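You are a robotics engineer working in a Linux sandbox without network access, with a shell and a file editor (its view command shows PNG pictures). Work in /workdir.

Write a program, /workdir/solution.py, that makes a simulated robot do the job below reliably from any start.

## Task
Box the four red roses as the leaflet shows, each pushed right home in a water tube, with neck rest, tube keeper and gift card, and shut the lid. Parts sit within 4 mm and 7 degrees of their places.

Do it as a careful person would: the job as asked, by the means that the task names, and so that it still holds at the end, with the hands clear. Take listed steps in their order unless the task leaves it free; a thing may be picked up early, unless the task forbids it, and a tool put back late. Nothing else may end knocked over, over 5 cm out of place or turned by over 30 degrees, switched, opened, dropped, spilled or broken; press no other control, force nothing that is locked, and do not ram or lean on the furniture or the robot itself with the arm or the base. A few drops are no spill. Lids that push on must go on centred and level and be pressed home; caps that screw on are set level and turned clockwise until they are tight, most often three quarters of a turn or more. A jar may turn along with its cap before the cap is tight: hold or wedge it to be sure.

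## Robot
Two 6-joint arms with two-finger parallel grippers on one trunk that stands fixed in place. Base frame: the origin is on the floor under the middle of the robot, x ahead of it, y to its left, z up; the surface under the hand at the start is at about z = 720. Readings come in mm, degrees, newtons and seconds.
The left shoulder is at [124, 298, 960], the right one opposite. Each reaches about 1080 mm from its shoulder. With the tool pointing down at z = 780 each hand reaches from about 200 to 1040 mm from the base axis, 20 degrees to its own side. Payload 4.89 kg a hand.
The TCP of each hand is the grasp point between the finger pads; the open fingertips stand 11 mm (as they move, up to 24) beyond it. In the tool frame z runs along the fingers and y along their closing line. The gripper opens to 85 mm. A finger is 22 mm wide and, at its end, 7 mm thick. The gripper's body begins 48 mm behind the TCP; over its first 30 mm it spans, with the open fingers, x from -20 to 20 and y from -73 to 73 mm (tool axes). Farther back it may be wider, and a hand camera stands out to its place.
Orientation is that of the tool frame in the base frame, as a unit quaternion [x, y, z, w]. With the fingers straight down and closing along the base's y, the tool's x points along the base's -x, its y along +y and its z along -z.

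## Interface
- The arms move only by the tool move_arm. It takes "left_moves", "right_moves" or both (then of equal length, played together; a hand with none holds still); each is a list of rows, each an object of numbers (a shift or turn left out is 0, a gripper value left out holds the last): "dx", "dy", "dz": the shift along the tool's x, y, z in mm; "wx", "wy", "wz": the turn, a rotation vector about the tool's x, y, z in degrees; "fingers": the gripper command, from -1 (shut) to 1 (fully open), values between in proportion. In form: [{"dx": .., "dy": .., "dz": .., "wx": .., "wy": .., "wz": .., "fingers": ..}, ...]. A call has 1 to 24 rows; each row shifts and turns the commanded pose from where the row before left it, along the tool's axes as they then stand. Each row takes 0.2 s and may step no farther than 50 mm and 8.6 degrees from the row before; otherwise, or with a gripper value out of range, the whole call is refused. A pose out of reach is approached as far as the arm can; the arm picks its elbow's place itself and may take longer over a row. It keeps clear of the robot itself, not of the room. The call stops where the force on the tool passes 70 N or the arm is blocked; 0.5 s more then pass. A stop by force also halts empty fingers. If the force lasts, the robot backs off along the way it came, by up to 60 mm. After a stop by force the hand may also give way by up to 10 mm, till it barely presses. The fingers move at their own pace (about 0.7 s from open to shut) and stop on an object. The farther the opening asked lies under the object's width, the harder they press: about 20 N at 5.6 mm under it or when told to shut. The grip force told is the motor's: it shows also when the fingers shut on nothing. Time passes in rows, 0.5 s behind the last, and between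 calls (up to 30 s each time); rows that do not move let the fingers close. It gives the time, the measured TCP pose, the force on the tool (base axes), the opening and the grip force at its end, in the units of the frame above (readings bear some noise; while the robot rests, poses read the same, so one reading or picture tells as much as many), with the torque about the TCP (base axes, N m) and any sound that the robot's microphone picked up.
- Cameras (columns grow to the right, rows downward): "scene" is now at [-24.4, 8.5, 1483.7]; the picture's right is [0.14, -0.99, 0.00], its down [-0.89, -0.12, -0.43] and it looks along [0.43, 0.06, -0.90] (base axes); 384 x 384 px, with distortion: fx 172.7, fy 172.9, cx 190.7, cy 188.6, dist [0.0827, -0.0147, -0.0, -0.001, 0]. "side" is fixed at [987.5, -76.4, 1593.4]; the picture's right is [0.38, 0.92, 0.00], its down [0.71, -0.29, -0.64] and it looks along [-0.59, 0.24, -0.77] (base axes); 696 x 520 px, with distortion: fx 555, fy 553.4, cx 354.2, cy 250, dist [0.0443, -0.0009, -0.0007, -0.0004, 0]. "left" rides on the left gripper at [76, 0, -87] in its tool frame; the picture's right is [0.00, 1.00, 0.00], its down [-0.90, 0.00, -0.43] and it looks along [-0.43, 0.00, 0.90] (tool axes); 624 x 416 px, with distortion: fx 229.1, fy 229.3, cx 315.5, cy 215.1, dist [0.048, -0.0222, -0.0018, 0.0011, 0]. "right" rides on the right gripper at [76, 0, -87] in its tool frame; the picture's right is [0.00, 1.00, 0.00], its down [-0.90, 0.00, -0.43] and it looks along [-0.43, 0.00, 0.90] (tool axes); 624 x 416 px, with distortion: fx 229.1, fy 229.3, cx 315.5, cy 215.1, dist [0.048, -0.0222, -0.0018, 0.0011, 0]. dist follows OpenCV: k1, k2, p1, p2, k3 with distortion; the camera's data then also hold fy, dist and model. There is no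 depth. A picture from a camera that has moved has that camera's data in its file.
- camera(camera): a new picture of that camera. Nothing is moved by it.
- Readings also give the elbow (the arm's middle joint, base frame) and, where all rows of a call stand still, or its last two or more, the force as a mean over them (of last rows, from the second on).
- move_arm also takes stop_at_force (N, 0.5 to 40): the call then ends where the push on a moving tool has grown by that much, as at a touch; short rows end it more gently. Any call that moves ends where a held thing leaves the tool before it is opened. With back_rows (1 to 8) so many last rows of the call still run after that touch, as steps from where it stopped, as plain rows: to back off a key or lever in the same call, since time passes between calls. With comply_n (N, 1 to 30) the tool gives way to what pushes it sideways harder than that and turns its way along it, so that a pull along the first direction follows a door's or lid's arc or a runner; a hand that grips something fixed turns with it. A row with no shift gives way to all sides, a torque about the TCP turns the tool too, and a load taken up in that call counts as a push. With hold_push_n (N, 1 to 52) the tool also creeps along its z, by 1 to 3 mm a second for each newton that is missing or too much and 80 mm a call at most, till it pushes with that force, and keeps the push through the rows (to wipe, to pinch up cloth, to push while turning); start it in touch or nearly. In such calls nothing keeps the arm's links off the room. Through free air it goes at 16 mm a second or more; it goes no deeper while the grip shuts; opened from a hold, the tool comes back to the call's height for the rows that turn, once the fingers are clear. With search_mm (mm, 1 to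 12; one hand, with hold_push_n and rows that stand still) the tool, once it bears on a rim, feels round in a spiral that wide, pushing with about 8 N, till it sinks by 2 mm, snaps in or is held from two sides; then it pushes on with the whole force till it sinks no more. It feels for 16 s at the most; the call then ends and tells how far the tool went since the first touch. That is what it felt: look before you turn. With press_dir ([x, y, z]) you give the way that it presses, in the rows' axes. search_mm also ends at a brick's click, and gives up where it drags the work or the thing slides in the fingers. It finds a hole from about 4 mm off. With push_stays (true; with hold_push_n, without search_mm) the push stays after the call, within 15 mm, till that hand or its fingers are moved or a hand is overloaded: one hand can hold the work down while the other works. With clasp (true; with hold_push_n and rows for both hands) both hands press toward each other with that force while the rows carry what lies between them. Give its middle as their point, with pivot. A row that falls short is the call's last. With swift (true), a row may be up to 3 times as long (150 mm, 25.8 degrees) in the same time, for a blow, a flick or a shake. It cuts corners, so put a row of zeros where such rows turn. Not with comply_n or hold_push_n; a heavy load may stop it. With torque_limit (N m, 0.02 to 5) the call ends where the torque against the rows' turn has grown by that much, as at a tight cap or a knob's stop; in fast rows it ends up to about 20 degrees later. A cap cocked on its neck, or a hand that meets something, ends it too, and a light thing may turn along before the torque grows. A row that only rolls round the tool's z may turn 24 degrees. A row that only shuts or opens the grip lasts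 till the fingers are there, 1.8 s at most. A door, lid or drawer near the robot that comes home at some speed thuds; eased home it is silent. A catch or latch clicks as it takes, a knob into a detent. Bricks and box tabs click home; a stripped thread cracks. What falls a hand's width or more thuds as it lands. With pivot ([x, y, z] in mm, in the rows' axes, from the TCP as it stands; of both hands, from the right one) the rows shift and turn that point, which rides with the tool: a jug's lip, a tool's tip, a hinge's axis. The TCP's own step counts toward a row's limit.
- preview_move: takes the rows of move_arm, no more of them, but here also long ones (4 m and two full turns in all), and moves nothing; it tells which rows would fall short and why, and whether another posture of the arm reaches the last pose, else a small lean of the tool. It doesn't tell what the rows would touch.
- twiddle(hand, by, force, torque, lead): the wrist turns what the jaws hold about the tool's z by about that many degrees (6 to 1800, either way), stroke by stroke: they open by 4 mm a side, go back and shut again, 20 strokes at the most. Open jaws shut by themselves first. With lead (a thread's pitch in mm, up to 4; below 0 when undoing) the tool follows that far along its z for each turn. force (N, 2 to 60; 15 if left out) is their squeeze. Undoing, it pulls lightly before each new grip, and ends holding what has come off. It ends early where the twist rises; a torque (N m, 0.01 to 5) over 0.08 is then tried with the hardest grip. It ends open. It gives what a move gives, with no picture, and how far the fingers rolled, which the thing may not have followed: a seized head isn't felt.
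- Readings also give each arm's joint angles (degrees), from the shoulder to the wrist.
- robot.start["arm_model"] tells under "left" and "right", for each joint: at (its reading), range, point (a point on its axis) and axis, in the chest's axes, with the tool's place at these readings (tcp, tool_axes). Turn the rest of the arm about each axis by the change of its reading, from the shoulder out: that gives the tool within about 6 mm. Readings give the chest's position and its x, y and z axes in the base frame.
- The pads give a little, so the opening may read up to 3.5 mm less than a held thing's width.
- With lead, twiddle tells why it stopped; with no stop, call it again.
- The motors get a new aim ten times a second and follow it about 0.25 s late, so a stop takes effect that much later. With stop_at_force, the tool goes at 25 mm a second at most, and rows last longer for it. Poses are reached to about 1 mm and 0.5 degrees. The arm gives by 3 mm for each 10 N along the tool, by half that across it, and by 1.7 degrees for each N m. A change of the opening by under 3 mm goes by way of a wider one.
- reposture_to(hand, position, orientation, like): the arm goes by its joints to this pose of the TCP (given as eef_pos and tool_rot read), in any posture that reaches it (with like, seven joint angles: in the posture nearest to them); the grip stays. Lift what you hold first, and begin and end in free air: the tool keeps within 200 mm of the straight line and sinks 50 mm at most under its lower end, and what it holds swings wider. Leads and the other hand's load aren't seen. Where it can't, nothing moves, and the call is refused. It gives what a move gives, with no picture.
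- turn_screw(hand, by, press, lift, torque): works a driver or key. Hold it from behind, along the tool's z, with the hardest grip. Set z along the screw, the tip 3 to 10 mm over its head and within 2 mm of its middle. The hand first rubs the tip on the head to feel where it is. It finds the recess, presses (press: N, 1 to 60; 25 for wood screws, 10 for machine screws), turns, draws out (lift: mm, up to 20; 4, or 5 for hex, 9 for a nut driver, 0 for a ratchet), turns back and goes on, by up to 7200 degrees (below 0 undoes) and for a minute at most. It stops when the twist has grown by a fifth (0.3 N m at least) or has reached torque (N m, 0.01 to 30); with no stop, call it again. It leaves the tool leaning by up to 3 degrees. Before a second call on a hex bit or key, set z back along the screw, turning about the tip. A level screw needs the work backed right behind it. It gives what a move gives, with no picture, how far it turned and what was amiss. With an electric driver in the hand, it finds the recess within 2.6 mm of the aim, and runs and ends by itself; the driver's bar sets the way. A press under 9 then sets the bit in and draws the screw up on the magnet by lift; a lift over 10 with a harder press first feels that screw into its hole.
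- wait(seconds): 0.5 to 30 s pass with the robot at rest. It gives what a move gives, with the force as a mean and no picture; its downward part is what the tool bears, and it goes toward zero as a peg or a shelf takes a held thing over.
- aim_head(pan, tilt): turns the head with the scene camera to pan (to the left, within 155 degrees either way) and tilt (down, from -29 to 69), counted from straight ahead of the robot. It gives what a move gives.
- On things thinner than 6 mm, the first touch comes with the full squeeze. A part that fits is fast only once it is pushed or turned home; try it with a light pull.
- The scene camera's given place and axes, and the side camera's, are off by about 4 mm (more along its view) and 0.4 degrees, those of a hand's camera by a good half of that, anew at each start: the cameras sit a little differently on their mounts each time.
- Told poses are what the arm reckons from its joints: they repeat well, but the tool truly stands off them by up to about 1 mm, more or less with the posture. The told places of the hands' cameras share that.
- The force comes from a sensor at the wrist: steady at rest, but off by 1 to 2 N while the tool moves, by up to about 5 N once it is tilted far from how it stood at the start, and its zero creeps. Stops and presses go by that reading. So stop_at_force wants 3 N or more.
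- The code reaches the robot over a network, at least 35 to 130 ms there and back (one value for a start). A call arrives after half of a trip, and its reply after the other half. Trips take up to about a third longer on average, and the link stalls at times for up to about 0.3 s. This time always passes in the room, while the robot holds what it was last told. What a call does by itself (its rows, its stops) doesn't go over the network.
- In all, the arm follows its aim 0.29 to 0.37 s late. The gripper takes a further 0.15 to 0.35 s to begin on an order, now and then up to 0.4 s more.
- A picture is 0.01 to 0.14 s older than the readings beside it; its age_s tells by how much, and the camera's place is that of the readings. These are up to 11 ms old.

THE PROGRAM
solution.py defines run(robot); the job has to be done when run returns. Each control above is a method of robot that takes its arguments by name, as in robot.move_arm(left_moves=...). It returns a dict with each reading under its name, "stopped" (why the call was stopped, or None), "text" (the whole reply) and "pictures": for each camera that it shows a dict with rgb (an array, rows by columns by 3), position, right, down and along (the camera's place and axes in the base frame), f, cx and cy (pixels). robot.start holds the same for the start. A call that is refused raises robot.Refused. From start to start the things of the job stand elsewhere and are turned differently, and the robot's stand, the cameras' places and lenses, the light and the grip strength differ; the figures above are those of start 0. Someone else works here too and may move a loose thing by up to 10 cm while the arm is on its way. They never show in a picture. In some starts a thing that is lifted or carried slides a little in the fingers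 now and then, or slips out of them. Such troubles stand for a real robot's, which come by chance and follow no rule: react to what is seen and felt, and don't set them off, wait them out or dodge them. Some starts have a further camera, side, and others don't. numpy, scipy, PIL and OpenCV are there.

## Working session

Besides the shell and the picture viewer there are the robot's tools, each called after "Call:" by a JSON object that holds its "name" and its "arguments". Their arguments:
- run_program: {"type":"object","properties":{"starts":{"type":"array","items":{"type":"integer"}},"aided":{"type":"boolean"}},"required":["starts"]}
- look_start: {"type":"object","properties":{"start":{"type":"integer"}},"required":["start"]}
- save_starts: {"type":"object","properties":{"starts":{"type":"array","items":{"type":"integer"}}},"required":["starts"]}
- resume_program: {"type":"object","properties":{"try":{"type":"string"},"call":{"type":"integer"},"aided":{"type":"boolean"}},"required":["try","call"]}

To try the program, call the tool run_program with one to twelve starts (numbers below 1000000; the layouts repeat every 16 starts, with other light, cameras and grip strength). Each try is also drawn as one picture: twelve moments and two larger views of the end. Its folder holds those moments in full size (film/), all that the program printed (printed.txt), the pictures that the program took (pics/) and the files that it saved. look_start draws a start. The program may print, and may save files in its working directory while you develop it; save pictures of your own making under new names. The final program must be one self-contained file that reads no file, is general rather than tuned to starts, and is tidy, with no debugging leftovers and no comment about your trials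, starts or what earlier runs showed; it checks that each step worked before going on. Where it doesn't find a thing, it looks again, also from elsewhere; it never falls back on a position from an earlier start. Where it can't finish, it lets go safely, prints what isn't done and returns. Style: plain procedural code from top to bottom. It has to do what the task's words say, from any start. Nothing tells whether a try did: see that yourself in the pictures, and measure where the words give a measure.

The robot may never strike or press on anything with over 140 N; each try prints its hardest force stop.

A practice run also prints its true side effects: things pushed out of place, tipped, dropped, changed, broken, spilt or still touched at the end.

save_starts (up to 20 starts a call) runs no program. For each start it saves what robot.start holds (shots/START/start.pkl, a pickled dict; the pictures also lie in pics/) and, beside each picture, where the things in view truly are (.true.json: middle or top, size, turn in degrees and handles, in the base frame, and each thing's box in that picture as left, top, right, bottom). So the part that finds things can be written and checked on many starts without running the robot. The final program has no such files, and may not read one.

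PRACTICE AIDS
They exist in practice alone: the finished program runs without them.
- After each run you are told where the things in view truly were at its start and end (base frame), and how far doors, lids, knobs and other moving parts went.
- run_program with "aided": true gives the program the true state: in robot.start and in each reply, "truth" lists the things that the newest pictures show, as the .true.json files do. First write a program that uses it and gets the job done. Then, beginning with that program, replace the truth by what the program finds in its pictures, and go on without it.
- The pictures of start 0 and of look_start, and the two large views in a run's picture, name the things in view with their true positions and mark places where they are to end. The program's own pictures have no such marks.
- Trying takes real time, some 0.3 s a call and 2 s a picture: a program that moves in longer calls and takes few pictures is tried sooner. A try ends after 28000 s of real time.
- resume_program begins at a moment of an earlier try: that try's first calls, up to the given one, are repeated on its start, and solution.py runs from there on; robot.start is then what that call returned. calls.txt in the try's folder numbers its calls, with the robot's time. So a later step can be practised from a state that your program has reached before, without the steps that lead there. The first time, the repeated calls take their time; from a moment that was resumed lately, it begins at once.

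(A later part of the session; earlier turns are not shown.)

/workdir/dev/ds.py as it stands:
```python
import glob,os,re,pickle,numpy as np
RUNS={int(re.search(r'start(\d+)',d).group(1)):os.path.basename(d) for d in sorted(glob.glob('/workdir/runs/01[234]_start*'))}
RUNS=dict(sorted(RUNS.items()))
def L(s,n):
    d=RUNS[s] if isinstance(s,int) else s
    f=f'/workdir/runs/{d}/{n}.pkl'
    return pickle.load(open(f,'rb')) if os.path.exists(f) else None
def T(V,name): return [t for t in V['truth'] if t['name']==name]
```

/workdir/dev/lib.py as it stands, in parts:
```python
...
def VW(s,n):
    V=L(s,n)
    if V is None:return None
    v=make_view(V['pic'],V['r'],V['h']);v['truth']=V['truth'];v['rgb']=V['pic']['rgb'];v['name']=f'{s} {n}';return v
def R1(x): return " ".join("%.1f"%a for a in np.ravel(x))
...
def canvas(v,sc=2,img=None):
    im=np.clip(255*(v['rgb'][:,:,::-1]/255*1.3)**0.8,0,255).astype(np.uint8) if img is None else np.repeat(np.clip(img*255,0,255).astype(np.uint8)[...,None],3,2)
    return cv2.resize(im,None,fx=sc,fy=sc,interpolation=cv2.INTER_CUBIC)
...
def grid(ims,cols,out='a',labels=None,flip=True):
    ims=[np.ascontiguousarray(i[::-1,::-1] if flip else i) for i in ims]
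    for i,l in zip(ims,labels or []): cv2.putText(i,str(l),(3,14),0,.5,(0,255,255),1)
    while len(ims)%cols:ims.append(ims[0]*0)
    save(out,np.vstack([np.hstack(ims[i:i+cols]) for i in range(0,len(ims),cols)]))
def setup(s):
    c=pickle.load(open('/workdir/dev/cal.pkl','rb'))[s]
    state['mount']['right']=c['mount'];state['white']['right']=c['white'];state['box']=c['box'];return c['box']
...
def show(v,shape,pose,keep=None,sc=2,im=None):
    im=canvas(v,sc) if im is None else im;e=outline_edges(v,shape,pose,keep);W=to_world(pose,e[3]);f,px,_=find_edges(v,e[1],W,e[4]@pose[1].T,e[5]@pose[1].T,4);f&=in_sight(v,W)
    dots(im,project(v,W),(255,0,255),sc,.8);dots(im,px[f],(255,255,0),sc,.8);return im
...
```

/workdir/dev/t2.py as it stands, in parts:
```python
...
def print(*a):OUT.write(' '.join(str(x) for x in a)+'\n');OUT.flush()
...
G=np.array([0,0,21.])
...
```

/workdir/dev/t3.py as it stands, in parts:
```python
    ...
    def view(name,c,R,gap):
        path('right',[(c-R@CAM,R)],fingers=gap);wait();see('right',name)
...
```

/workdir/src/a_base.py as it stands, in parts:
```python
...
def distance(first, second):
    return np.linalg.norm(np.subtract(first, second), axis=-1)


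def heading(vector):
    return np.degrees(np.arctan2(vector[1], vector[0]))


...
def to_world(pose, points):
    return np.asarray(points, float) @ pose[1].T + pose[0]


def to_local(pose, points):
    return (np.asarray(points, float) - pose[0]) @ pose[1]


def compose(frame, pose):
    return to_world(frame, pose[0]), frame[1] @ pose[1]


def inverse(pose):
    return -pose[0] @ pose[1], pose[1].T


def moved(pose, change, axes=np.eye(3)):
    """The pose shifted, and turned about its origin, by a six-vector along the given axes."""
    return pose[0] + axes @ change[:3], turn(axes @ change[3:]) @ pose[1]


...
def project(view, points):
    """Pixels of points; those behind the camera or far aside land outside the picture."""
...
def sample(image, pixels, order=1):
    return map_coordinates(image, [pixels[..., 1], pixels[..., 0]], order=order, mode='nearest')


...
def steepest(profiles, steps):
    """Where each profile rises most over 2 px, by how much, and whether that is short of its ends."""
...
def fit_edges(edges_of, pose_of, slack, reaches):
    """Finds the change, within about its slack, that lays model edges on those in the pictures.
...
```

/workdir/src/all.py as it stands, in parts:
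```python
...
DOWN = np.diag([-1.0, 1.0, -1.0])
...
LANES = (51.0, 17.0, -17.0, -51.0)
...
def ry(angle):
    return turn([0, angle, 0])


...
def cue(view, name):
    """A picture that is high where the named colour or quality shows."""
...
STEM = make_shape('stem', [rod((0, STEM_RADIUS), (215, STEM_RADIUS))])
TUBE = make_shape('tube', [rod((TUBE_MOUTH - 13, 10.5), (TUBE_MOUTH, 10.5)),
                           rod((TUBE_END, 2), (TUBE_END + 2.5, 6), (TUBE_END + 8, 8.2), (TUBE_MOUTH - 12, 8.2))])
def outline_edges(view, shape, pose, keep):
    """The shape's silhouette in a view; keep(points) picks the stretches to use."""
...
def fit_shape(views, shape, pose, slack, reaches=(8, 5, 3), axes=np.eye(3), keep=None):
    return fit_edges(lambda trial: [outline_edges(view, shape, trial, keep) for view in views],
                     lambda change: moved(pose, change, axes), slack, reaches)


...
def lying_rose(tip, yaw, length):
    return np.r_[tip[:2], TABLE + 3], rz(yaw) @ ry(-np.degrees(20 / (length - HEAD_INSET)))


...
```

```bash
cd /workdir/runs; grep -H "holder gap" 01[234]*/out.txt; for s in 9 10 15; do echo $s; grep -n -i "card\|pull" 014_start$s/out.txt | cut -c1-230; done; grep -H "card gap" 01[234]*/out.txt | tr '\n' ';'; grep -h "gap.*depth" 01[234]*/out.txt | sort | uniq -c; grep -H "LID\|lid heard" 01[234]*/out.txt | cut -c1-60 | tr '\n' ';'; cd ../dev; python -c "
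from ds import *
V=L(3,'r1_over');print(V['r']['text']);print([ (t['name'],t['centre'],t.get('size')) for t in L(3,'sv_c')['truth']])
for s in RUNS:
    V=L(s,'sv_c');print(s,[(t['centre'][:2],t['yaw']) for n in ('gift card','card holder','neck rest') for t in T(V,n)])
"
```

```text
013_start16/out.txt:holder gap 60.1
9
3:  !! card [255. -78. 845.] err [185.  105.4  55. ]  [0.4, 0.6, 0.5] ['ow 3 (row 3: joint 6 at its end (1 is at the shoulder); short by 11.0 mm and 8.0 degrees)']
4:card gap 12 off -25
5:  !! card [254. -53. 815.] err [186.1  79.5  84.7]  [-0.2, 0.4, 0.6] ['ow 1 (row 1: joint 6 at its end (1 is at the shoulder); short by 11.0 mm and 8.0 degrees)']
6:  !! card [254. -53. 795.] err [186.2  74.3 103. ]  [-0.2, 0.8, 0.4] ['ow 1 (row 1: joint 6 at its end (1 is at the shoulder); short by 9.0 mm and 6.0 degrees)']
7:  hold card [-209.2  -47.7  145.8] -108.0 9 0.0 28.5
8:  !! card [254. -53. 820.] err [185.8  68.6  76.2]  [0.1, 0.8, -0.2] ['ow 1 (row 1: joint 6 at its end (1 is at the shoulder); short by 7.0 mm and 5.0 degrees)']
9:  !! card [264. -53. 880.] err [175.9  67.5  16.8]  [-0.1, 0.4, 0.5] ['ow 1 (row 1: joint 6 at its end (1 is at the shoulder); short by 10.0 mm and 8.0 degrees)']
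10:  !! card [373.  94. 861.] err [ 67.2 -79.6  35.7]  [-0.1, 0.4, 0.7] ['ow 2 (row 2: joint 6 at its end (1 is at the shoulder); short by 7.0 mm and 8.0 degrees)']
11:  SLID card 47.9 [-209.2  -47.7  145.8] -> [-207.5  -45.8  145.7] [246.0, -77.0, 753.0] -108.0 9 gap 0.0
12:  !! card [373.  94. 827.] err [ 68.7 -82.7  69. ]  [0.2, 0.4, 0.6] ['ow 1 (row 1: joint 6 at its end (1 is at the shoulder); short by 5.0 mm and 5.0 degrees)']
13:  !! card [373.  94. 809.] err [ 70.5 -85.6  85.2]  [-0.1, 0.9, 0.0] ['ow 1 (row 1: joint 6 at its end (1 is at the shoulder); short by 4.0 mm and 4.0 degrees)']
14:  !! card [373.  94. 869.] err [ 70.4 -85.5  25.4]  [-0.5, 0.6, 0.0] ['ow 1 (row 1: joint 6 at its end (1 is at the shoulder); short by 7.0 mm and 8.0 degrees)']
15:PLACED gift card [ 111.7 -192.7   33. ] -108.0 9
10
3:  !! card [323. -95. 845.] err [239.2 122.   55.3]  [-0.1, -0.2, -0.6] ['ow 3 (row 3: joint 6 at its end (1 is at the shoulder); short by 16.0 mm and 8.0 degrees)']
4:card gap 12 off -25
5:  !! card [313. -70. 815.] err [249.5  97.3  85.1]  [-0.3, -0.6, -0.7] ['ow 1 (row 1: joint 6 at its end (1 is at the shoulder); short by 17.0 mm and 8.0 degrees)']
6:  !! card [313. -70. 795.] err [245.9  90.4 103.5]  [-0.1, -0.6, 0.5] ['ow 1 (row 1: joint 6 at its end (1 is at the shoulder); short by 8.0 mm and 4.0 degrees)']
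7:  hold card [-264.7  -37.5  143.2] -87.0 9 0.0 15.1
8:  !! card [313. -70. 820.] err [243.2  84.4  76.6]  [0.1, -0.1, -0.1] ['ow 1 (row 1: joint 6 at its end (1 is at the shoulder); short by 7.0 mm and 3.0 degrees)']
9:  !! card [323. -70. 880.] err [232.9  83.6  16.9]  [0.3, -0.7, 0.1] ['ow 1 (row 1: joint 6 at its end (1 is at the shoulder); short by 15.0 mm and 7.0 degrees)']
10:  SLID card 48.5 [-264.7  -37.5  143.2] -> [-262.1  -37.   144.5] [314.0, -95.0, 753.0] -87.0 9 gap 0.0
11:  !! card [495.  93. 861.] err [ 61.  -80.1  35.7]  [0.1, -0.5, 0.1] ['ow 2 (row 2: joint 6 at its end (1 is at the shoulder); short by 7.0 mm and 8.0 degrees)']
12:  !! card [495.  93. 827.] err [ 61.9 -82.8  68.2]  [-0.5, -0.5, -0.2] ['ow 1 (row 1: joint 6 at its end (1 is at the shoulder); short by 5.0 mm and 5.0 degrees)']
13:  !! card [495.  93. 809.] err [ 62.6 -85.4  85.3]  [0.2, -0.5, 0.1] ['ow 1 (row 1: joint 6 at its end (1 is at the shoulder); short by 4.0 mm and 4.0 degrees)']
14:  !! card [495.  93. 869.] err [ 62.6 -85.4  25.3]  [0.2, -1.2, 0.0] ['ow 1 (row 1: joint 6 at its end (1 is at the shoulder); short by 7.0 mm and 8.0 degrees)']
15:PLACED gift card [ 126.9 -252.7   33. ] -87.0 9
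15
3:  !! card [321. -95. 845.] err [184.9 125.9  54.7]  [-0.3, 1.0, 0.2] ['ow 3 (row 3: joint 6 at its end (1 is at the shoulder); short by 12.0 mm and 8.0 degrees)']
4:card gap 12 off -25
5:  !! card [315. -69. 815.] err [190.7  99.9  84.5]  [-0.2, 0.4, 0.9] ['ow 1 (row 1: joint 6 at its end (1 is at the shoulder); short by 13.0 mm and 8.0 degrees)']
6:  !! card [315. -69. 795.] err [189.2  93.4 102.3]  [-0.6, 0.0, -0.1] ['ow 1 (row 1: joint 6 at its end (1 is at the shoulder); short by 9.0 mm and 5.0 degrees)']
7:  hold card [-222.3  -18.5  145. ] -97.0 9 0.0 22.1
8:  !! card [315. -69. 820.] err [188.8  87.1  75.9]  [-0.4, 1.0, 0.0] ['ow 1 (row 1: joint 6 at its end (1 is at the shoulder); short by 7.0 mm and 5.0 degrees)']
9:  !! card [325. -69. 880.] err [178.6  86.6  16.1]  [0.0, 1.2, -0.4] ['ow 1 (row 1: joint 6 at its end (1 is at the shoulder); short by 11.0 mm and 8.0 degrees)']
10:  !! card [437.  96. 861.] err [ 67.1 -78.5  35.1]  [0.1, 1.4, -0.2] ['ow 2 (row 2: joint 6 at its end (1 is at the shoulder); short by 7.0 mm and 8.0 degrees)']
11:  SLID card 47.3 [-222.3  -18.5  145. ] -> [-219.7  -16.3  144.8] [312.0, -94.0, 753.0] -97.0 9 gap 0.0
12:  !! card [437.  96. 827.] err [ 67.9 -82.6  68.4]  [-0.5, 0.3, 0.8] ['ow 1 (row 1: joint 6 at its end (1 is at the shoulder); short by 5.0 mm and 5.0 degrees)']
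13:  !! card [437.  96. 809.] err [ 69.5 -84.8  84.5]  [-0.3, -0.1, 0.5] ['ow 1 (row 1: joint 6 at its end (1 is at the shoulder); short by 4.0 mm and 3.0 degrees)']
14:  !! card [437.  96. 869.] err [ 69.4 -84.6  24.5]  [0.1, 0.1, 0.2] ['ow 1 (row 1: joint 6 at its end (1 is at the shoulder); short by 8.0 mm and 8.0 degrees)']
15:PLACED gift card [ 124.5 -199.9   33. ] -97.0 9
013_start1/out.txt:card gap 24 off 0;013_start16/out.txt:card gap 24 off 0;013_start2/out.txt:card gap 24 off 0;013_start22/out.txt:card gap 24 off 0;013_start3/out.txt:card gap 24 off 0;013_start8/out.txt:card gap 24 off 0;014_start10/out.txt:card gap 12 off -25;014_start11/out.txt:card gap 24 off 0;014_start12/out.txt:card gap 24 off 0;014_start13/out.txt:card gap 24 off 0;014_start14/out.txt:card gap 24 off 0;014_start15/out.txt:card gap 12 off -25;014_start17/out.txt:card gap 24 off 0;014_start18/out.txt:card gap 24 off 0;014_start4/out.txt:card gap 24 off 0;014_start5/out.txt:card gap 24 off 0;014_start7/out.txt:card gap 24 off 0;014_start9/out.txt:card gap 12 off -25;      2 neck gap 14 depth 13
     16 neck gap 18 depth 16
     17 tube gap 18 depth 16
013_start1/out.txt:LID [-0.0];013_start16/out.txt:LID [-0.0];013_start2/out.txt:LID [-0.0];013_start22/out.txt:  SLID r0 110.5 [-37.8  -0.   -7. ] -> [;013_start22/out.txt:  SLID tube 340.7 [-0.1  0.2 34.5] -> [-;013_start22/out.txt:LID [-0.0];013_start3/out.txt:  SLID r0 115.0 [-37.7  -0.   -7.6] -> [-;013_start3/out.txt:  SLID r1 181.1 [-67.5   0.2 -23. ] -> [-;013_start3/out.txt:  SLID r1 196.3 [-64.7   0.5 -21.7] -> [-;013_start3/out.txt:LID [-0.0];013_start8/out.txt:  SLID r3 277.4 [-67.6  -0.1 -22.5] -> [-;014_start10/out.txt:  SLID card 48.5 [-264.7  -37.5  143.2] ;014_start10/out.txt:  SLID neck 78.9 [ 0.1  0.1 27. ] -> [ -;014_start10/out.txt: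  SLID r0 97.8 [-38.3  -0.   -7.5] -> [-;014_start10/out.txt:  SLID r1 170.9 [-66.8  -0.4 -23.5] -> [;014_start10/out.txt:  SLID r1 191.9 [-64.7   0.1 -21.9] -> [;014_start10/out.txt:  SLID tube 317.5 [-0.1  0.  35.3] -> [-;014_start10/out.txt:LID [-0.0];014_start11/out.txt:  SLID r0 101.1 [-37.8   0.5  -7.6] -> [;014_start11/out.txt:  SLID r0 104.3 [-39.6  -0.2  -5.5] -> [;014_start11/out.txt:  SLID r0 116.5 [-40.4   0.8  -2.8] -> [;014_start11/out.txt:  SLID r0 122.3 [-41.5   1.   -0. ] -> [;014_start11/out.txt:  SLID r0 127.0 [-38.3   0.5   4.9] -> [;014_start11/out.txt:  SLID tube 330.6 [ 0.5  1.1 35.1] -> [ ;014_start11/out.txt:  SLID tube 331.8 [ 1.1  0.5 38.4] -> [ ;014_start11/out.txt:  SLID tube 336.0 [ 1.3  0.6 42.1] -> [ ;014_start11/out.txt:LID [76.2];014_start12/out.txt:LID [-0.0];014_start13/out.txt:  SLID r1 190.1 [-67.3  -0.2 -23.3] -> [;014_start13/out.txt:LID [-0.0];014_start14/out.txt:  SLID r2 216.4 [-37.8   0.   -6.8] -> [;014_start14/out.txt:  SLID tube 309.0 [-0.4  0.  34.8] -> [ ;014_start14/out.txt:LID [-0.0];014_start15/out.txt:  SLID card 47.3 [-222.3  -18.5  145. ] ;014_start15/out.txt:  SLID r1 165.4 [-67.1   0.2 -22.7] -> [;014_start15/out.txt:  SLID r1 193.7 [-66.1   0.2 -20. ] -> [;014_start15/out.txt:LID [-0.0];014_start17/out.txt:LID [-0.0];014_start18/out.txt:   lid heard: thud;014_start18/out.txt:LID [-0.0];014_start4/out.txt:  SLID card 38.7 [-0.6 -0.7 42.7] -> [ 11;014_start4/out.txt:  SLID r2 187.7 [-37.5   0.5  -7.2] -> [-;014_start4/out.txt:  SLID r2 234.8 [-106.4  -23.   131.5] ->;014_start4/out.txt:  SLID r3 273.6 [-68.    0.7 -23.4] -> [-;014_start4/out.txt:LID [-0.0];014_start5/out.txt:  SLID r1 168.9 [-67.3   0.1 -22.9] -> [-;014_start5/out.txt:  SLID r2 218.6 [-36.9  -0.6  -7. ] -> [-;014_start5/out.txt:  SLID r2 260.3 [-38.7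   0.1  -3.5] -> [-;014_start5/out.txt:LID [-0.0];014_start7/out.txt:LID [-0.0];014_start9/out.txt:  SLID card 47.9 [-209.2  -47.7  145.8] -;014_start9/out.txt:   lid heard: thud;014_start9/out.txt:LID [-0.0];clock: 177.2
left_eef_pos: [349.5, 245.1, 1440.2]
left_tool_rot: [0.0, 1.0, 0.0, 0.0]
left_force: [0.8, -0.9, 0.1]
left_moment: [0.13, 0.1, -0.01]
left_finger_gap: 85.2
left_grasp_force: 0.1
left_joint angles: [7.8, -5.8, 0.0, 46.0, 40.2, 90.0, 7.7]
left_elbow: [17.1, 418.9, 1383.1]
right_eef_pos: [377.7, 301.4, 916.3]
right_tool_rot: [-0.228, 0.851, 0.119, 0.458]
right_force: [-0.5, 0.9, 0.0]
right_moment: [-0.11, -0.02, -0.02]
right_finger_gap: 6.0
right_grasp_force: 21.4
right_joint angles: [65.0, 44.5, 0.0, 93.4, 188.8, 118.9, 21.0]
right_elbow: [179.9, -147.2, 1263.1]
right joints allow a turn about the tool's z of: [150.0, -190.0]
chest position: [0.0, 0.1, 960.1]
chest axes: [[1.0, 0.0, 0.0], [0.0, 1.0, 0.0], [0.0, 0.0, 1.0]]
[('long rose box', [394.0, 71.0, 752.0], [366.0, 168.0, 64.0]), ('neck rest', [220.0, 155.0, 745.0], [160.0, 6.0, 38.0]), ('tube keeper', [256.0, 161.0, 753.0], [160.0, 6.0, 54.0]), ('gift card', [258.0, -34.0, 753.0], [80.0, 2.0, 54.0]), ('water tube', [349.0, 307.0, 766.0], [21.0, 21.0, 77.0]), ('water tube', [395.0, 312.0, 766.0], [21.0, 21.0, 77.0]), ('water tube', [441.0, 316.0, 766.0], [21.0, 21.0, 77.0]), ('water tube', [486.0, 320.0, 766.0], [21.0, 21.0, 77.0]), ('long red rose', [382.0, -164.0, 733.0], [46.0, 46.0, 334.0]), ('short red rose', [347.0, -207.0, 734.0], [46.0, 46.0, 264.0]), ('long red rose', [382.0, -250.0, 733.0], [46.0, 46.0, 334.0]), ('short red rose', [347.0, -293.0, 734.0], [46.0, 46.0, 264.0]), ('rose box lid', [512.0, 72.0, 863.0], None), ('rose box leaflet', [715.0, 11.0, 853.0], [420.0, 193.0, 265.0]), ('card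 holder', [262.0, -35.0, 728.0], [60.0, 36.0, 16.0])]
0 [([182.0, 23.0], -81.0), ([187.0, 182.0], -99.0)]
1 [([225.0, -107.0], -112.0), ([205.0, 29.0], -78.0)]
2 [([318.0, -49.0], -96.0), ([321.0, -50.0], -96.0), ([324.0, 166.0], -101.0)]
3 [([258.0, -34.0], -102.0), ([262.0, -35.0], -102.0), ([220.0, 155.0], -81.0)]
4 [([326.0, -205.0], -85.0), ([330.0, -204.0], -85.0), ([337.0, 3.0], -94.0)]
5 [([241.0, -31.0], -97.0), ([235.0, 224.0], -87.0)]
6 [([266.0, 88.0], -98.0), ([183.0, 238.0], -91.0)]
7 [([303.0, -31.0], -105.0), ([307.0, -32.0], -105.0), ([273.0, 115.0], -95.0)]
8 [([287.0, -98.0], -96.0), ([290.0, -98.0], -96.0), ([309.0, 150.0], -76.0)]
9 [([246.0, -77.0], -108.0), ([252.0, 192.0], -91.0)]
10 [([314.0, -95.0], -87.0), ([317.0, -95.0], -87.0), ([394.0, 115.0], -84.0)]
11 [([339.0, -116.0], -117.0), ([342.0, -118.0], -117.0), ([337.0, 132.0], -96.0)]
12 [([243.0, -12.0], -122.0), ([208.0, 168.0], -94.0)]
13 [([246.0, -168.0], -112.0), ([251.0, 66.0], -93.0)]
14 [([335.0, -131.0], -83.0), ([338.0, -130.0], -83.0), ([266.0, 17.0], -94.0)]
15 [([312.0, -94.0], -97.0), ([316.0, -94.0], -97.0), ([337.0, 168.0], -68.0)]
16 [([182.0, 23.0], -81.0), ([187.0, 182.0], -99.0)]
17 [([225.0, -107.0], -112.0), ([205.0, 29.0], -78.0)]
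18 [([318.0, -49.0], -96.0), ([321.0, -50.0], -96.0), ([324.0, 166.0], -101.0)]
22 [([266.0, 88.0], -98.0), ([183.0, 238.0], -91.0)]
```

```bash
cd /workdir/dev; cat > e11.py <<'EOF'
from lib import *
def stem_end(view, pose):
    xs = np.arange(30, -20, -0.25)
    points = to_world(pose, [[(x, y, 0) for y in (-1.2, 0, 1.2)] for x in xs])
    value = sample(cue(view, 'stem'), project(view, points)).mean(1)
    level=np.median(value[:40])
    return -xs[np.cumsum(value - level / 2).argmax()],level
def stem_end2(view, pose):
    xs = np.arange(30, -20, -0.25)
    px = project(view,to_world(pose, [[(x, y, 0) for y in (-1.2, 0, 1.2)] for x in xs]))
    col=np.log(np.stack([sample(view['light'][...,k],px).mean(1) for k in range(3)],1)+0.004)
    d=distance(col[12:],col[:-12])
    i=np.argmax(d>0.45); 
    j=i+d[i:i+12].argmax()
    return -xs[j+6]
if __name__=='__main__':
  for s in RUNS:
    setup(s);print(s,end=' ')
    for i in range(4):
        v=VW(s,f'r{i}_grip')
        if v is None:continue
        Ln=[264,334][i%2];nm=['short red rose','long red rose'][i%2]
        t=min(T(v,nm),key=lambda t:distance(t['centre'],v['tool'][0]))
        ax=v['tool'][1]@DOWN@ry(-30);g=to_world(v['tool'],[0,0,21])
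        pose=lying_rose(g-86*ax[:,0],heading(ax[:,0]),Ln);G=compose(inverse(v['tool']),pose);q0=to_local(v['tool'],t['centre'])
        o=[]
        for n in ('grip','up','high','over'):
            w=VW(s,f'r{i}_{n}')
            if w is None:continue
            e,l=stem_end(w,compose(w['tool'],G));e2=stem_end2(w,compose(w['tool'],G))
            if n=='grip':e0=e;e20=e2;o.append('%.1f'%e);continue
            if n=='high':continue
            c=T(w,nm);dq=min([(to_local(w['tool'],t['centre'])-q0)@G[1] for t in c],key=np.linalg.norm) if c else [9,9,9]
            o.append('%.1f/%.1f'%(e-e0,e2-e20)+('(%.0f,%.0f)'%(dq[0],dq[2]) if np.linalg.norm(dq)>1.8 else '')+('L%.1f'%l if l<.5 else ''))
        print(' '.join(o),end=' | ')
    print()
EOF
python e11.py
```

```text
0 -0.5 0.5/12.5 -0.5/11.8 | -0.0 0.2/11.5 -0.5/11.5 | -1.2 0.8/12.0 -0.2/11.5 | -0.0 0.2/12.0 -0.2/11.8 | 
1 -13.0 13.5/27.5 11.5/27.2 | -4.2 6.5/14.8 4.2/14.5 | -8.5 8.5/27.0 7.2/26.8 | -8.0 9.5/12.0 8.2/11.5 | 
2 -1.2 -0.5/0.0 -0.8/0.0 | 1.0 -0.5/0.0 -1.0/0.0 | -0.0 -0.5/0.0 -1.2/0.0 | 0.8 -0.2/0.2 -0.5/0.5 | 
3 -0.5 0.0/0.8 12.5/3.5(-2,-1) | 1.0 0.0/0.0 -0.5/0.5 | -1.0 -0.2/0.2 -1.0/-0.2 | 0.5 0.0/-0.5 -0.5/-0.5 | 
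4 -0.0 -0.5/0.0 -0.8/0.0 | 1.8 -0.5/0.2 -0.8/0.2 | 19.8 0.0/2.0L0.0 -44.0/-18.5(181,68)L0.1 | -0.0 0.5/1.0 -0.2/0.2 | 
5 -1.0 0.0/0.5 -0.5/0.0 | 0.5 0.0/0.0 4.0/5.0(-3,-1) | -0.0 0.0/0.5 2.2/3.0(0,-4) | -0.8 0.2/-0.8 -0.8/0.8 | 
6 0.2 0.5/10.5 -0.8/10.0 | 1.0 0.2/12.0 -0.5/11.8 | -0.0 0.2/11.8 -1.2/11.5 | 0.8 -0.2/11.5 -1.0/11.5 | 
7 -0.2 0.0/0.2 -1.2/0.0 | 1.5 -0.2/0.2 -1.0/0.0 | -0.5 0.0/0.5 -1.0/0.0 | 0.5 0.0/0.2 -1.0/-0.2 | 
8 -1.5 -0.8/0.0 -1.8/0.0 | 1.8 -0.5/-0.5 -1.0/0.0 | 1.0 -0.8/-0.2 -1.2/0.0 | 1.8 -0.5/0.0 11.5/4.2(-2,-3) | 
9 -0.5 1.0/0.8 -1.2/0.0 | 2.2 0.0/0.2 -1.2/-0.2(-2,-0) | 1.2 0.0/0.5 -1.2/0.0 | 2.2 0.0/0.5 -1.5/0.0(-2,-0) | 
10 0.5 -0.5/-0.2 -1.0/0.0 | 1.5 -0.5/0.0 2.0/3.0(-3,-0) | -0.2 -0.8/-0.2 -1.0/-0.2 | 1.5 -0.8/-0.2 -1.2/-0.2 | 
11 -2.2 -0.8/-0.2 15.0/7.0(-1,-6) | 1.0 -0.8/0.0 -1.0/-0.2 | -0.2 -0.8/-0.2 -1.2/-0.5 | -0.8 -0.5/0.0 -1.5/0.0 | 
12 1.2 0.0/0.8 -0.8/0.0 | 2.0 0.0/0.2 -1.0/0.0 | 0.8 0.0/0.2 -1.2/0.0 | 1.2 0.2/-1.0 -1.0/0.0 | 
13 0.2 -0.2/-0.5 -0.5/-0.5(-1,-2) | 2.5 0.5/0.2 -1.0/-0.2 | 1.5 0.5/11.8 -0.8/11.2 | 1.2 0.2/12.0 -0.8/11.8 | 
14 -1.0 -0.8/-0.2 -1.2/0.0 | 2.5 -0.8/0.0 -1.0/0.0 | 0.8 -0.8/0.0 2.5/3.5(-3,-1) | 2.2 -0.8/0.0 -0.8/0.0 | 
15 -4.8 0.0/0.2 -1.5/0.0L0.5 | -1.8 0.0/0.2 21.5/4.8(-2,-1) | -3.2 -0.2/0.0 21.2/-0.2L0.5 | -2.2 0.0/0.2 -1.5/0.0 | 
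16 -7.5 8.2/11.2 20.5/11.0 | -6.0 7.5/11.5 25.8/11.0L0.4 | -4.8 5.5/12.0 4.2/11.8 | -7.0 8.8/12.8 7.8/12.2 | 
17 -1.8 0.5/21.0 -1.0/20.8 | -0.0 2.0/27.5 -0.5/26.8 | -1.2 2.0/12.8 0.0/12.0 | 0.2 0.8/12.2 -1.2/11.8 | 
18 -0.5 -0.5/-0.2 -1.2/-0.5 | 1.2 0.0/0.5 -1.5/0.2 | -0.0 -0.2/0.2 -0.8/0.2 | -0.5 0.0/0.0 -0.8/0.5 | 
22 -2.5 -14.8/-13.2(-4,-30) 22.2/-16.8(-217,352)L0.0 | -5.8 6.8/11.8 25.5/11.2 | -7.0 6.0/12.0 26.8/11.0 | -0.5 1.2/12.5 0.0/11.8 | 
```

```bash
cd /workdir/dev; cat > e12.py <<'EOF'
from lib import *
ims=[];lab=[]
for s,i in ((0,0),(1,0),(1,2),(16,1),(22,1),(13,2),(15,2),(8,3)):
    for n in ('pre0','grip','up','over'):
        v=VW(s,f'r{i}_{n}');ims.append(canvas(v,2)[120:560,540:720]);lab.append(f'{s} {i} {n}')
grid(ims,8,labels=lab)
EOF
python e12.py
```

```text
(no output)
```

View /workdir/pics/a.png

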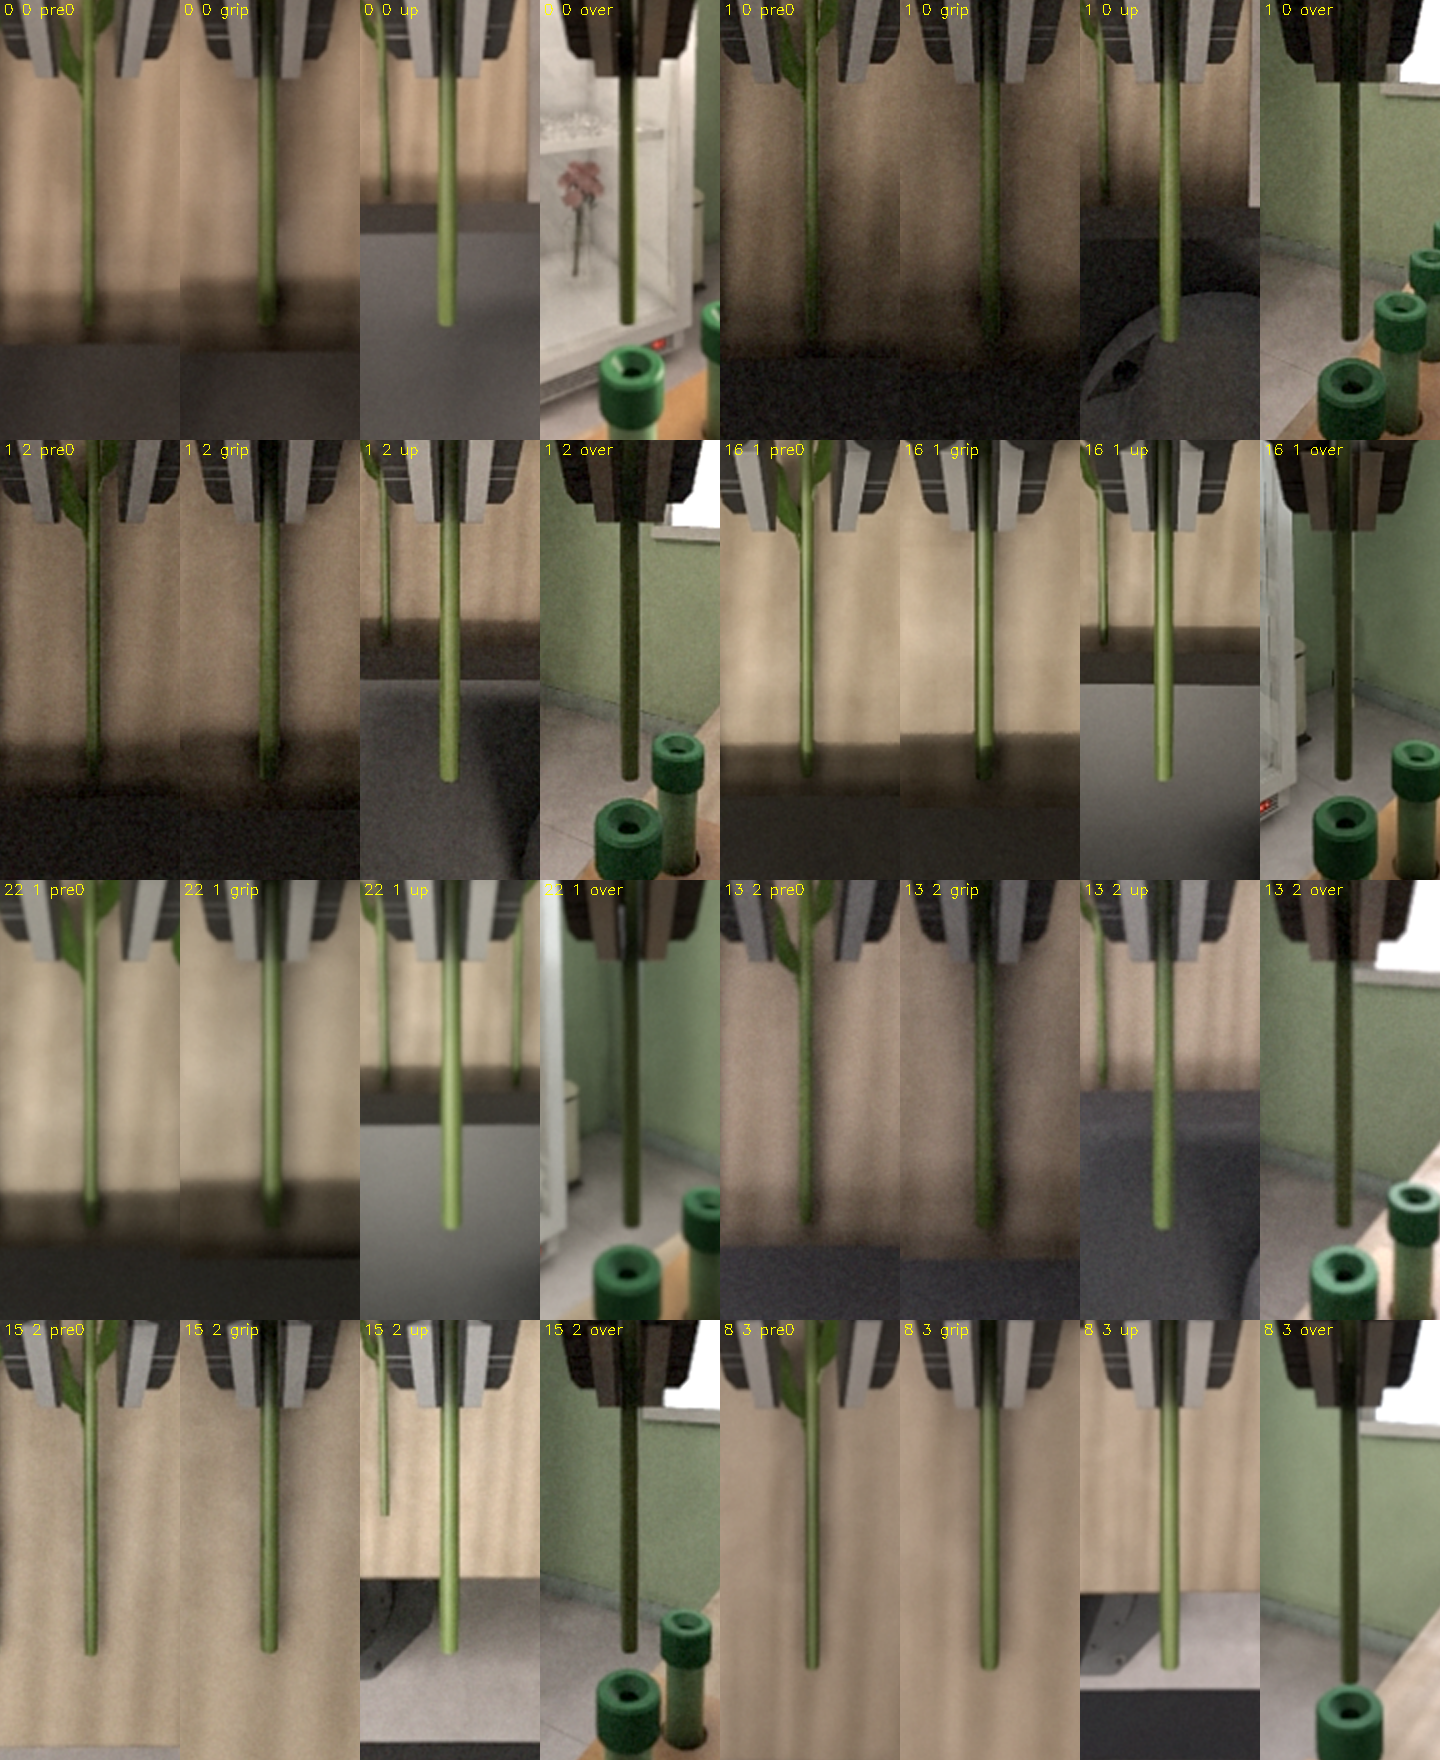

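```bash
cd /workdir/dev; cat > e11.py <<'EOF'
from lib import *
def stem_end(view, pose, held):
    xs = np.arange(30, -20, -0.25)
    ys = np.array([-8, -7, -6, -1.5, 0, 1.5, 6, 7, 8])
    pixels = project(view, to_world(pose, [[(x, y, 0) for y in ys] for x in xs]))
    light = np.stack([sample(view['light'][..., k], pixels) for k in range(3)], -1).reshape(-1, 3, 3, 3).mean(2)
    level = np.log(cv2.GaussianBlur(light, (1, 0), 0.1, sigmaY=2) + 0.001)
    apart = level[:, 1:2] - level[:, ::2]
    if held:
        stem = np.linalg.norm(apart, axis=2).min(1) / 0.6
    else:
        stem = (apart[..., 1] - apart[..., 0]).mean(1) / 0.45
    end = np.clip(np.cumsum(np.clip(stem, 0, 1) - 0.5).argmax(), 16, len(xs) - 17)
    if not held: return xs[end]
    near = light[end - 16:end + 17, 1]
    offset = steepest((near @ (near[-1] - near[0]))[None], np.arange(-4, 4.1, 0.25))[0][0]
    return xs[end] - offset
if __name__=='__main__':
  for s in RUNS:
    setup(s);print(s,end=' ')
    for i in range(4):
        v=VW(s,f'r{i}_grip')
        if v is None:continue
        Ln=[264,334][i%2];nm=['short red rose','long red rose'][i%2]
        t=min(T(v,nm),key=lambda t:distance(t['centre'],v['tool'][0]))
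        ax=v['tool'][1]@DOWN@ry(-30);g=to_world(v['tool'],[0,0,21])
        pose=lying_rose(g-86*ax[:,0],heading(ax[:,0]),Ln);G=compose(inverse(v['tool']),pose);q0=to_local(v['tool'],t['centre'])
        w=VW(s,f'r{i}_up');e0=stem_end(w,compose(w['tool'],G),True);o=[]
        for n in ('pre0','grip','over'):
            w=VW(s,f'r{i}_{n}')
            if w is None:continue
            if n=='pre0':
                p2,_=fit_shape([w],STEM,pose,[0,5,0,0,0,3],(6,4,2.5),axes=pose[1],keep=bare_stem)
                o.append('%.1f'%(stem_end(w,p2,False)-e0));continue
            e=stem_end(w,compose(w['tool'],G),n=='over')
            c=T(w,nm);dq=min([(to_local(w['tool'],t['centre'])-q0)@G[1] for t in c],key=np.linalg.norm) if c else [9,9,9]
            o.append('%.1f'%(e-e0)+('(%.0f,%.0f)'%(dq[0],dq[2]) if np.linalg.norm(dq)>2.4 else ''))
        print(' '.join(o),end=' | ')
    print()
EOF
python e11.py
```

```text
0 -0.5 -1.0 -17.8 | 0.1 -0.7 -18.4 | -0.2 -1.2 -19.0 | 26.9 -0.1 -17.7 | 
1 -2.8 -0.8 -17.6 | 16.5 14.7 -1.5 | -1.4 -0.4 -17.7 | -1.2 -1.0 -17.5 | 
2 -0.1 0.4 -17.9 | -0.1 0.1 -17.0 | -0.1 0.1 -17.0 | 27.0 0.5 -17.5 | 
3 1.0 0.5 -17.0(-2,-1) | 1.2 0.4 -16.9 | 0.8 0.3 -17.7 | 26.7 0.5 -18.0 | 
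4 0.2 0.2 -17.4 | 0.7 0.2 -15.8 | 40.1 40.1 -1.4(181,68) | 42.1 16.3 -2.7 | 
5 -0.3 0.2 -18.2 | -0.2 0.3 -18.0(-3,-1) | -0.7 0.3 -17.3(0,-4) | 25.3 0.0 -18.7 | 
6 0.2 0.2 -17.5 | 0.3 0.1 -16.7 | 0.2 0.7 -17.7 | 26.8 -0.2 -16.8 | 
7 0.2 0.4 -17.7 | 0.3 0.3 -17.2 | 0.3 0.5 -18.8 | 26.7 0.2 -18.1 | 
8 -0.4 0.1 -17.7 | -0.3 0.4 -16.6 | 0.2 0.2 -16.8 | 0.6 0.1 -16.2(-2,-3) | 
9 1.2 1.0 -17.1 | 0.8 0.6 -15.9 | 0.8 0.3 -16.1 | 0.6 0.3 -15.9 | 
10 0.7 0.4 -17.3 | 0.9 0.4 -17.1(-3,-0) | 0.1 0.1 -18.1 | 0.8 0.3 -17.2 | 
11 0.6 0.1 -18.9(-1,-6) | 0.6 0.3 -17.7 | 0.3 0.3 -18.2 | 25.5 0.2 -18.2 | 
12 0.4 0.4 -17.1 | 0.5 0.5 -16.5 | 0.2 0.4 -17.6 | 0.3 0.1 -17.1 | 
13 -0.7 0.0 -17.5 | 14.4 14.4 -1.8 | -0.7 0.3 -17.0 | 27.5 -0.3 -17.3 | 
14 0.5 0.2 -17.5 | 0.2 0.2 -15.3 | 0.2 0.2 -16.7(-3,-1) | 0.5 0.5 -16.3 | 
15 -1.4 0.3 -19.1 | -0.4 0.4 -17.0(-2,-1) | 0.7 1.2 -15.5 | -0.3 0.7 -17.5 | 
16 12.3 12.5 -4.6 | -0.6 -0.1 -16.7 | 0.0 -0.2 -17.6 | 28.0 -0.3 -16.8 | 
17 -0.6 0.1 -17.2 | 14.0 15.0 -1.9 | -0.4 0.4 -17.5 | 0.2 -0.0 -18.3 | 
18 -0.1 0.2 -18.5 | 0.2 0.5 -17.0 | 0.4 0.6 -18.0 | 25.8 0.6 -18.1 | 
22 -8.8 -8.8 19.7(-217,352) | -0.3 -0.1 -16.3 | 0.0 0.0 -17.1 | 27.0 0.0 -17.7 | 
```

```bash
cd /workdir/dev; cat > e13.py <<'EOF'
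from lib import *
ims=[];lab=[]
for s in RUNS:
    box=setup(s);print(s,end=' ')
    for i in range(4):
        v=VW(s,f'r{i}_grip');w=VW(s,f'r{i}_box')
        if v is None or w is None:continue
        Ln=[264,334][i%2]
        ax=v['tool'][1]@DOWN@ry(-30);g=to_world(v['tool'],[0,0,21])
        pose=lying_rose(g-86*ax[:,0],heading(ax[:,0]),Ln);G=compose(inverse(v['tool']),pose)
        P=compose(w['tool'],G);piv=compose(P,(np.array([86.,0,0]),np.eye(3)))
        p,q=fit_edges(lambda t:[outline_edges(w,TUBE,t,None)],lambda c:compose(moved(piv,c,P[1]),(np.array([-86.,0,0]),np.eye(3))),[5,1,2,0,6,1],(12,8,5,3))
        c=to_world(p,[26,0,0]);tt=T(w,'water tube');t=min(tt,key=lambda t:distance(t['centre'],c))
        e=(c-t['centre'])@P[1];n=to_local(P,t['centre'])-[26,0,0]
        print('%.2f'%q,R1(e[[0,2]]),'p%.0f'%np.degrees(np.arcsin(p[1][2,0])),'(%.0f,%.0f)'%(n[0],n[2]) if np.linalg.norm(n)>2.5 else '',end=' ')
        if np.linalg.norm(e)>3 or q<.5: ims.append(show(w,TUBE,p)[100:560,480:780]);lab.append(f'{s} {i}')
        w=VW(s,f'r{i}_done')
        P=compose(box,(np.array([-164.5,LANES[i],30.5]),np.eye(3)))
        p,q=fit_shape([w],TUBE,P,[5,3,0,0,0,2],(8,5,3),axes=P[1]);c=to_world(p,[26,0,0]);t=min(T(w,'water tube'),key=lambda t:distance(t['centre'],c));n=to_local(P,t['centre'])-[26,0,0]
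        print('D %.2f'%q,R1(((c-t['centre'])@P[1])[:1]),'(%.0f,%.0f,%.0f)'%tuple(n) if np.linalg.norm(n)>2.5 else '',end='| ')
    print()
grid(ims[:12],6,labels=lab)
EOF
python e13.py
```

```text
0 0.85 0.0 2.9 p-0  D 0.91 -0.8 | 0.94 -0.3 2.5 p-1  D 0.87 -0.8 | 0.92 0.8 2.3 p-0  D 0.93 -1.1 | 0.90 0.3 1.7 p-1  D 0.86 -0.8 | 
1 0.86 0.4 0.5 p-1  D 0.78 -0.6 | 0.94 -0.3 0.8 p-0  D 0.80 -0.0 (-2,0,3)| 0.93 -0.1 1.1 p-1  D 0.90 -1.2 | 0.97 0.0 1.6 p-1  D 0.86 -1.8 | 
2 0.85 -1.0 0.2 p-1  D 0.90 -1.2 | 0.92 -0.1 1.5 p-0  D 0.79 -0.8 (-2,-1,4)| 0.89 -1.0 0.3 p-2  D 0.97 -1.3 | 0.98 -0.8 0.9 p-1  D 0.91 -0.9 | 
3 0.91 -0.0 0.4 p-2 (-1,2) D 0.87 -0.2 (-3,-1,0)| 0.94 0.1 0.9 p-1 (-4,0) D 0.91 -2.5 (-4,-0,4)| 0.94 -0.5 1.3 p-0  D 0.91 -0.9 (-2,-1,-0)| 0.95 -0.1 1.6 p-1  D 0.88 -1.3 | 
4 0.81 -0.8 0.5 p-1  D 0.89 -1.2 | 0.94 -0.3 1.4 p-1  D 0.77 -0.8 (-1,0,3)| 0.04 -99.4 -60.3 p-61 (97,63) D 0.00 0.8 (-1,34,3)| 0.94 0.1 2.0 p-1  D 0.84 -1.6 | 
5 0.88 -0.1 1.1 p-0  D 0.80 -1.0 (1,3,-0)| 0.96 0.3 0.8 p-3 (-3,4) D 0.82 -2.1 (-2,3,2)| 0.97 0.1 2.4 p-3 (1,3) D 0.91 -0.8 | 0.92 0.3 1.1 p-1  D 0.90 -1.1 (-1,3,2)| 
6 0.87 0.4 4.0 p1  D 0.92 -1.1 | 0.89 0.2 2.1 p-0  D 0.71 -0.5 | 0.82 -0.6 2.1 p-0  D 0.70 -1.7 | 0.84 -0.2 1.5 p-1  D 0.76 -1.0 | 
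7 0.80 -0.3 2.7 p1  D 0.87 -0.8 | 0.82 -0.2 1.4 p-1  D 0.73 -0.5 (-0,1,4)| 0.82 -0.6 1.7 p-1  D 0.88 -1.3 | 0.74 0.5 1.8 p-0  D 0.77 -1.0 | 
8 0.72 -0.2 2.4 p-1 (2,-1) D 0.83 -0.9 | 0.86 0.0 2.0 p-1  D 0.61 -0.8 (-1,1,3)| 0.81 -0.4 1.5 p-0  D 0.79 -1.3 | 
9 0.83 -0.9 1.1 p-1  D 0.77 -0.9 | 0.88 -0.6 1.6 p-1  D 0.78 -1.6 (-4,0,3)| 0.89 -0.9 1.1 p-0  D 0.94 -0.3 (-3,1,-0)| 0.78 -0.7 0.5 p-1  D 0.84 -1.9 | 
10 0.71 -0.5 1.8 p-0  D 0.84 -0.8 | 0.86 -0.7 1.2 p-1 (-3,1) D 0.75 -0.8 (-3,1,-0)| 0.86 -0.5 2.4 p-1  D 0.80 -1.4 | 0.82 -0.4 2.5 p-1  D 0.86 -1.5 | 
11 0.10 99.7 27.6 p6 (-96,-34) D 0.10 105.6 (-98,2,16)| 0.81 0.6 1.4 p-1  D 0.73 -0.8 (-0,-2,4)| 0.74 1.0 2.2 p-0  D 0.72 -1.8 | 0.78 0.7 2.9 p-0  D 0.59 -0.7 | 
12 0.93 -0.8 1.2 p-1  D 0.81 -1.4 | 0.94 0.1 1.5 p-1  D 0.83 -1.4 (1,0,4)| 0.93 -1.0 1.2 p-1  D 0.89 -1.3 | 0.94 -1.1 0.9 p-1  D 0.83 -2.5 | 
13 0.72 0.6 3.7 p2  D 0.72 -0.3 | 0.81 0.5 2.5 p-1  D 0.53 0.2 (-2,4,3)| 0.81 0.5 2.0 p-1  D 0.70 -0.7 | 0.77 0.9 1.3 p-1  D 0.59 -0.3 (-1,2,1)| 
14 0.75 0.3 3.9 p1  D 0.85 -1.2 | 0.82 0.5 1.7 p-1  D 0.66 -1.7 (-2,1,3)| 0.84 -0.0 2.0 p-2  D 0.66 -0.3 (-4,1,-0)| 0.77 0.5 2.3 p-1  D 0.67 -1.0 (-2,1,1)| 
15 0.85 0.2 -2.2 p0  D 0.64 -1.2 (6,0,-0)| 0.91 0.3 -3.1 p-2 (-3,3) D 0.95 -1.2 (3,-1,2)| 0.85 0.0 -2.7 p-0  D 0.90 -0.7 (6,-1,-0)| 0.94 -0.1 -2.7 p0  D 0.88 -1.2 (6,-1,2)| 
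16 0.88 0.3 0.5 p-1  D 0.81 -0.5 (-3,-1,-0)| 0.94 0.2 1.1 p-1  D 0.79 -1.1 (-1,-1,4)| 0.89 0.4 1.8 p-1  D 0.96 -0.8 | 0.90 0.0 0.7 p-1  D 0.94 -1.2 | 
17 0.77 -0.0 1.7 p-1  D 0.71 -1.1 | 0.85 0.1 1.6 p-0  D 0.70 -0.3 (-1,2,3)| 0.87 0.2 0.7 p-1  D 0.82 -0.3 (-1,2,-0)| 0.81 0.2 1.8 p-1  D 0.75 -0.9 (-1,2,1)| 
18 0.82 -0.8 1.0 p-1  D 0.74 -0.4 | 0.94 -0.3 1.4 p-1  D 0.84 -1.6 (0,-0,4)| 0.90 -1.1 0.7 p-1  D 0.94 -1.0 | 0.98 -1.0 1.8 p-1  D 0.83 -0.3 (3,-4,2)| 
22 0.00 107.6 18.2 p0 (-108,-18) D 0.00 108.0 (-108,-39,15)| 0.83 -0.8 1.4 p-0  D 0.68 -1.5 (1,1,3)| 0.81 -0.2 1.5 p-0  D 0.75 -1.4 | 0.81 -0.3 2.7 p0  D 0.55 -1.0 (2,1,1)| 
```

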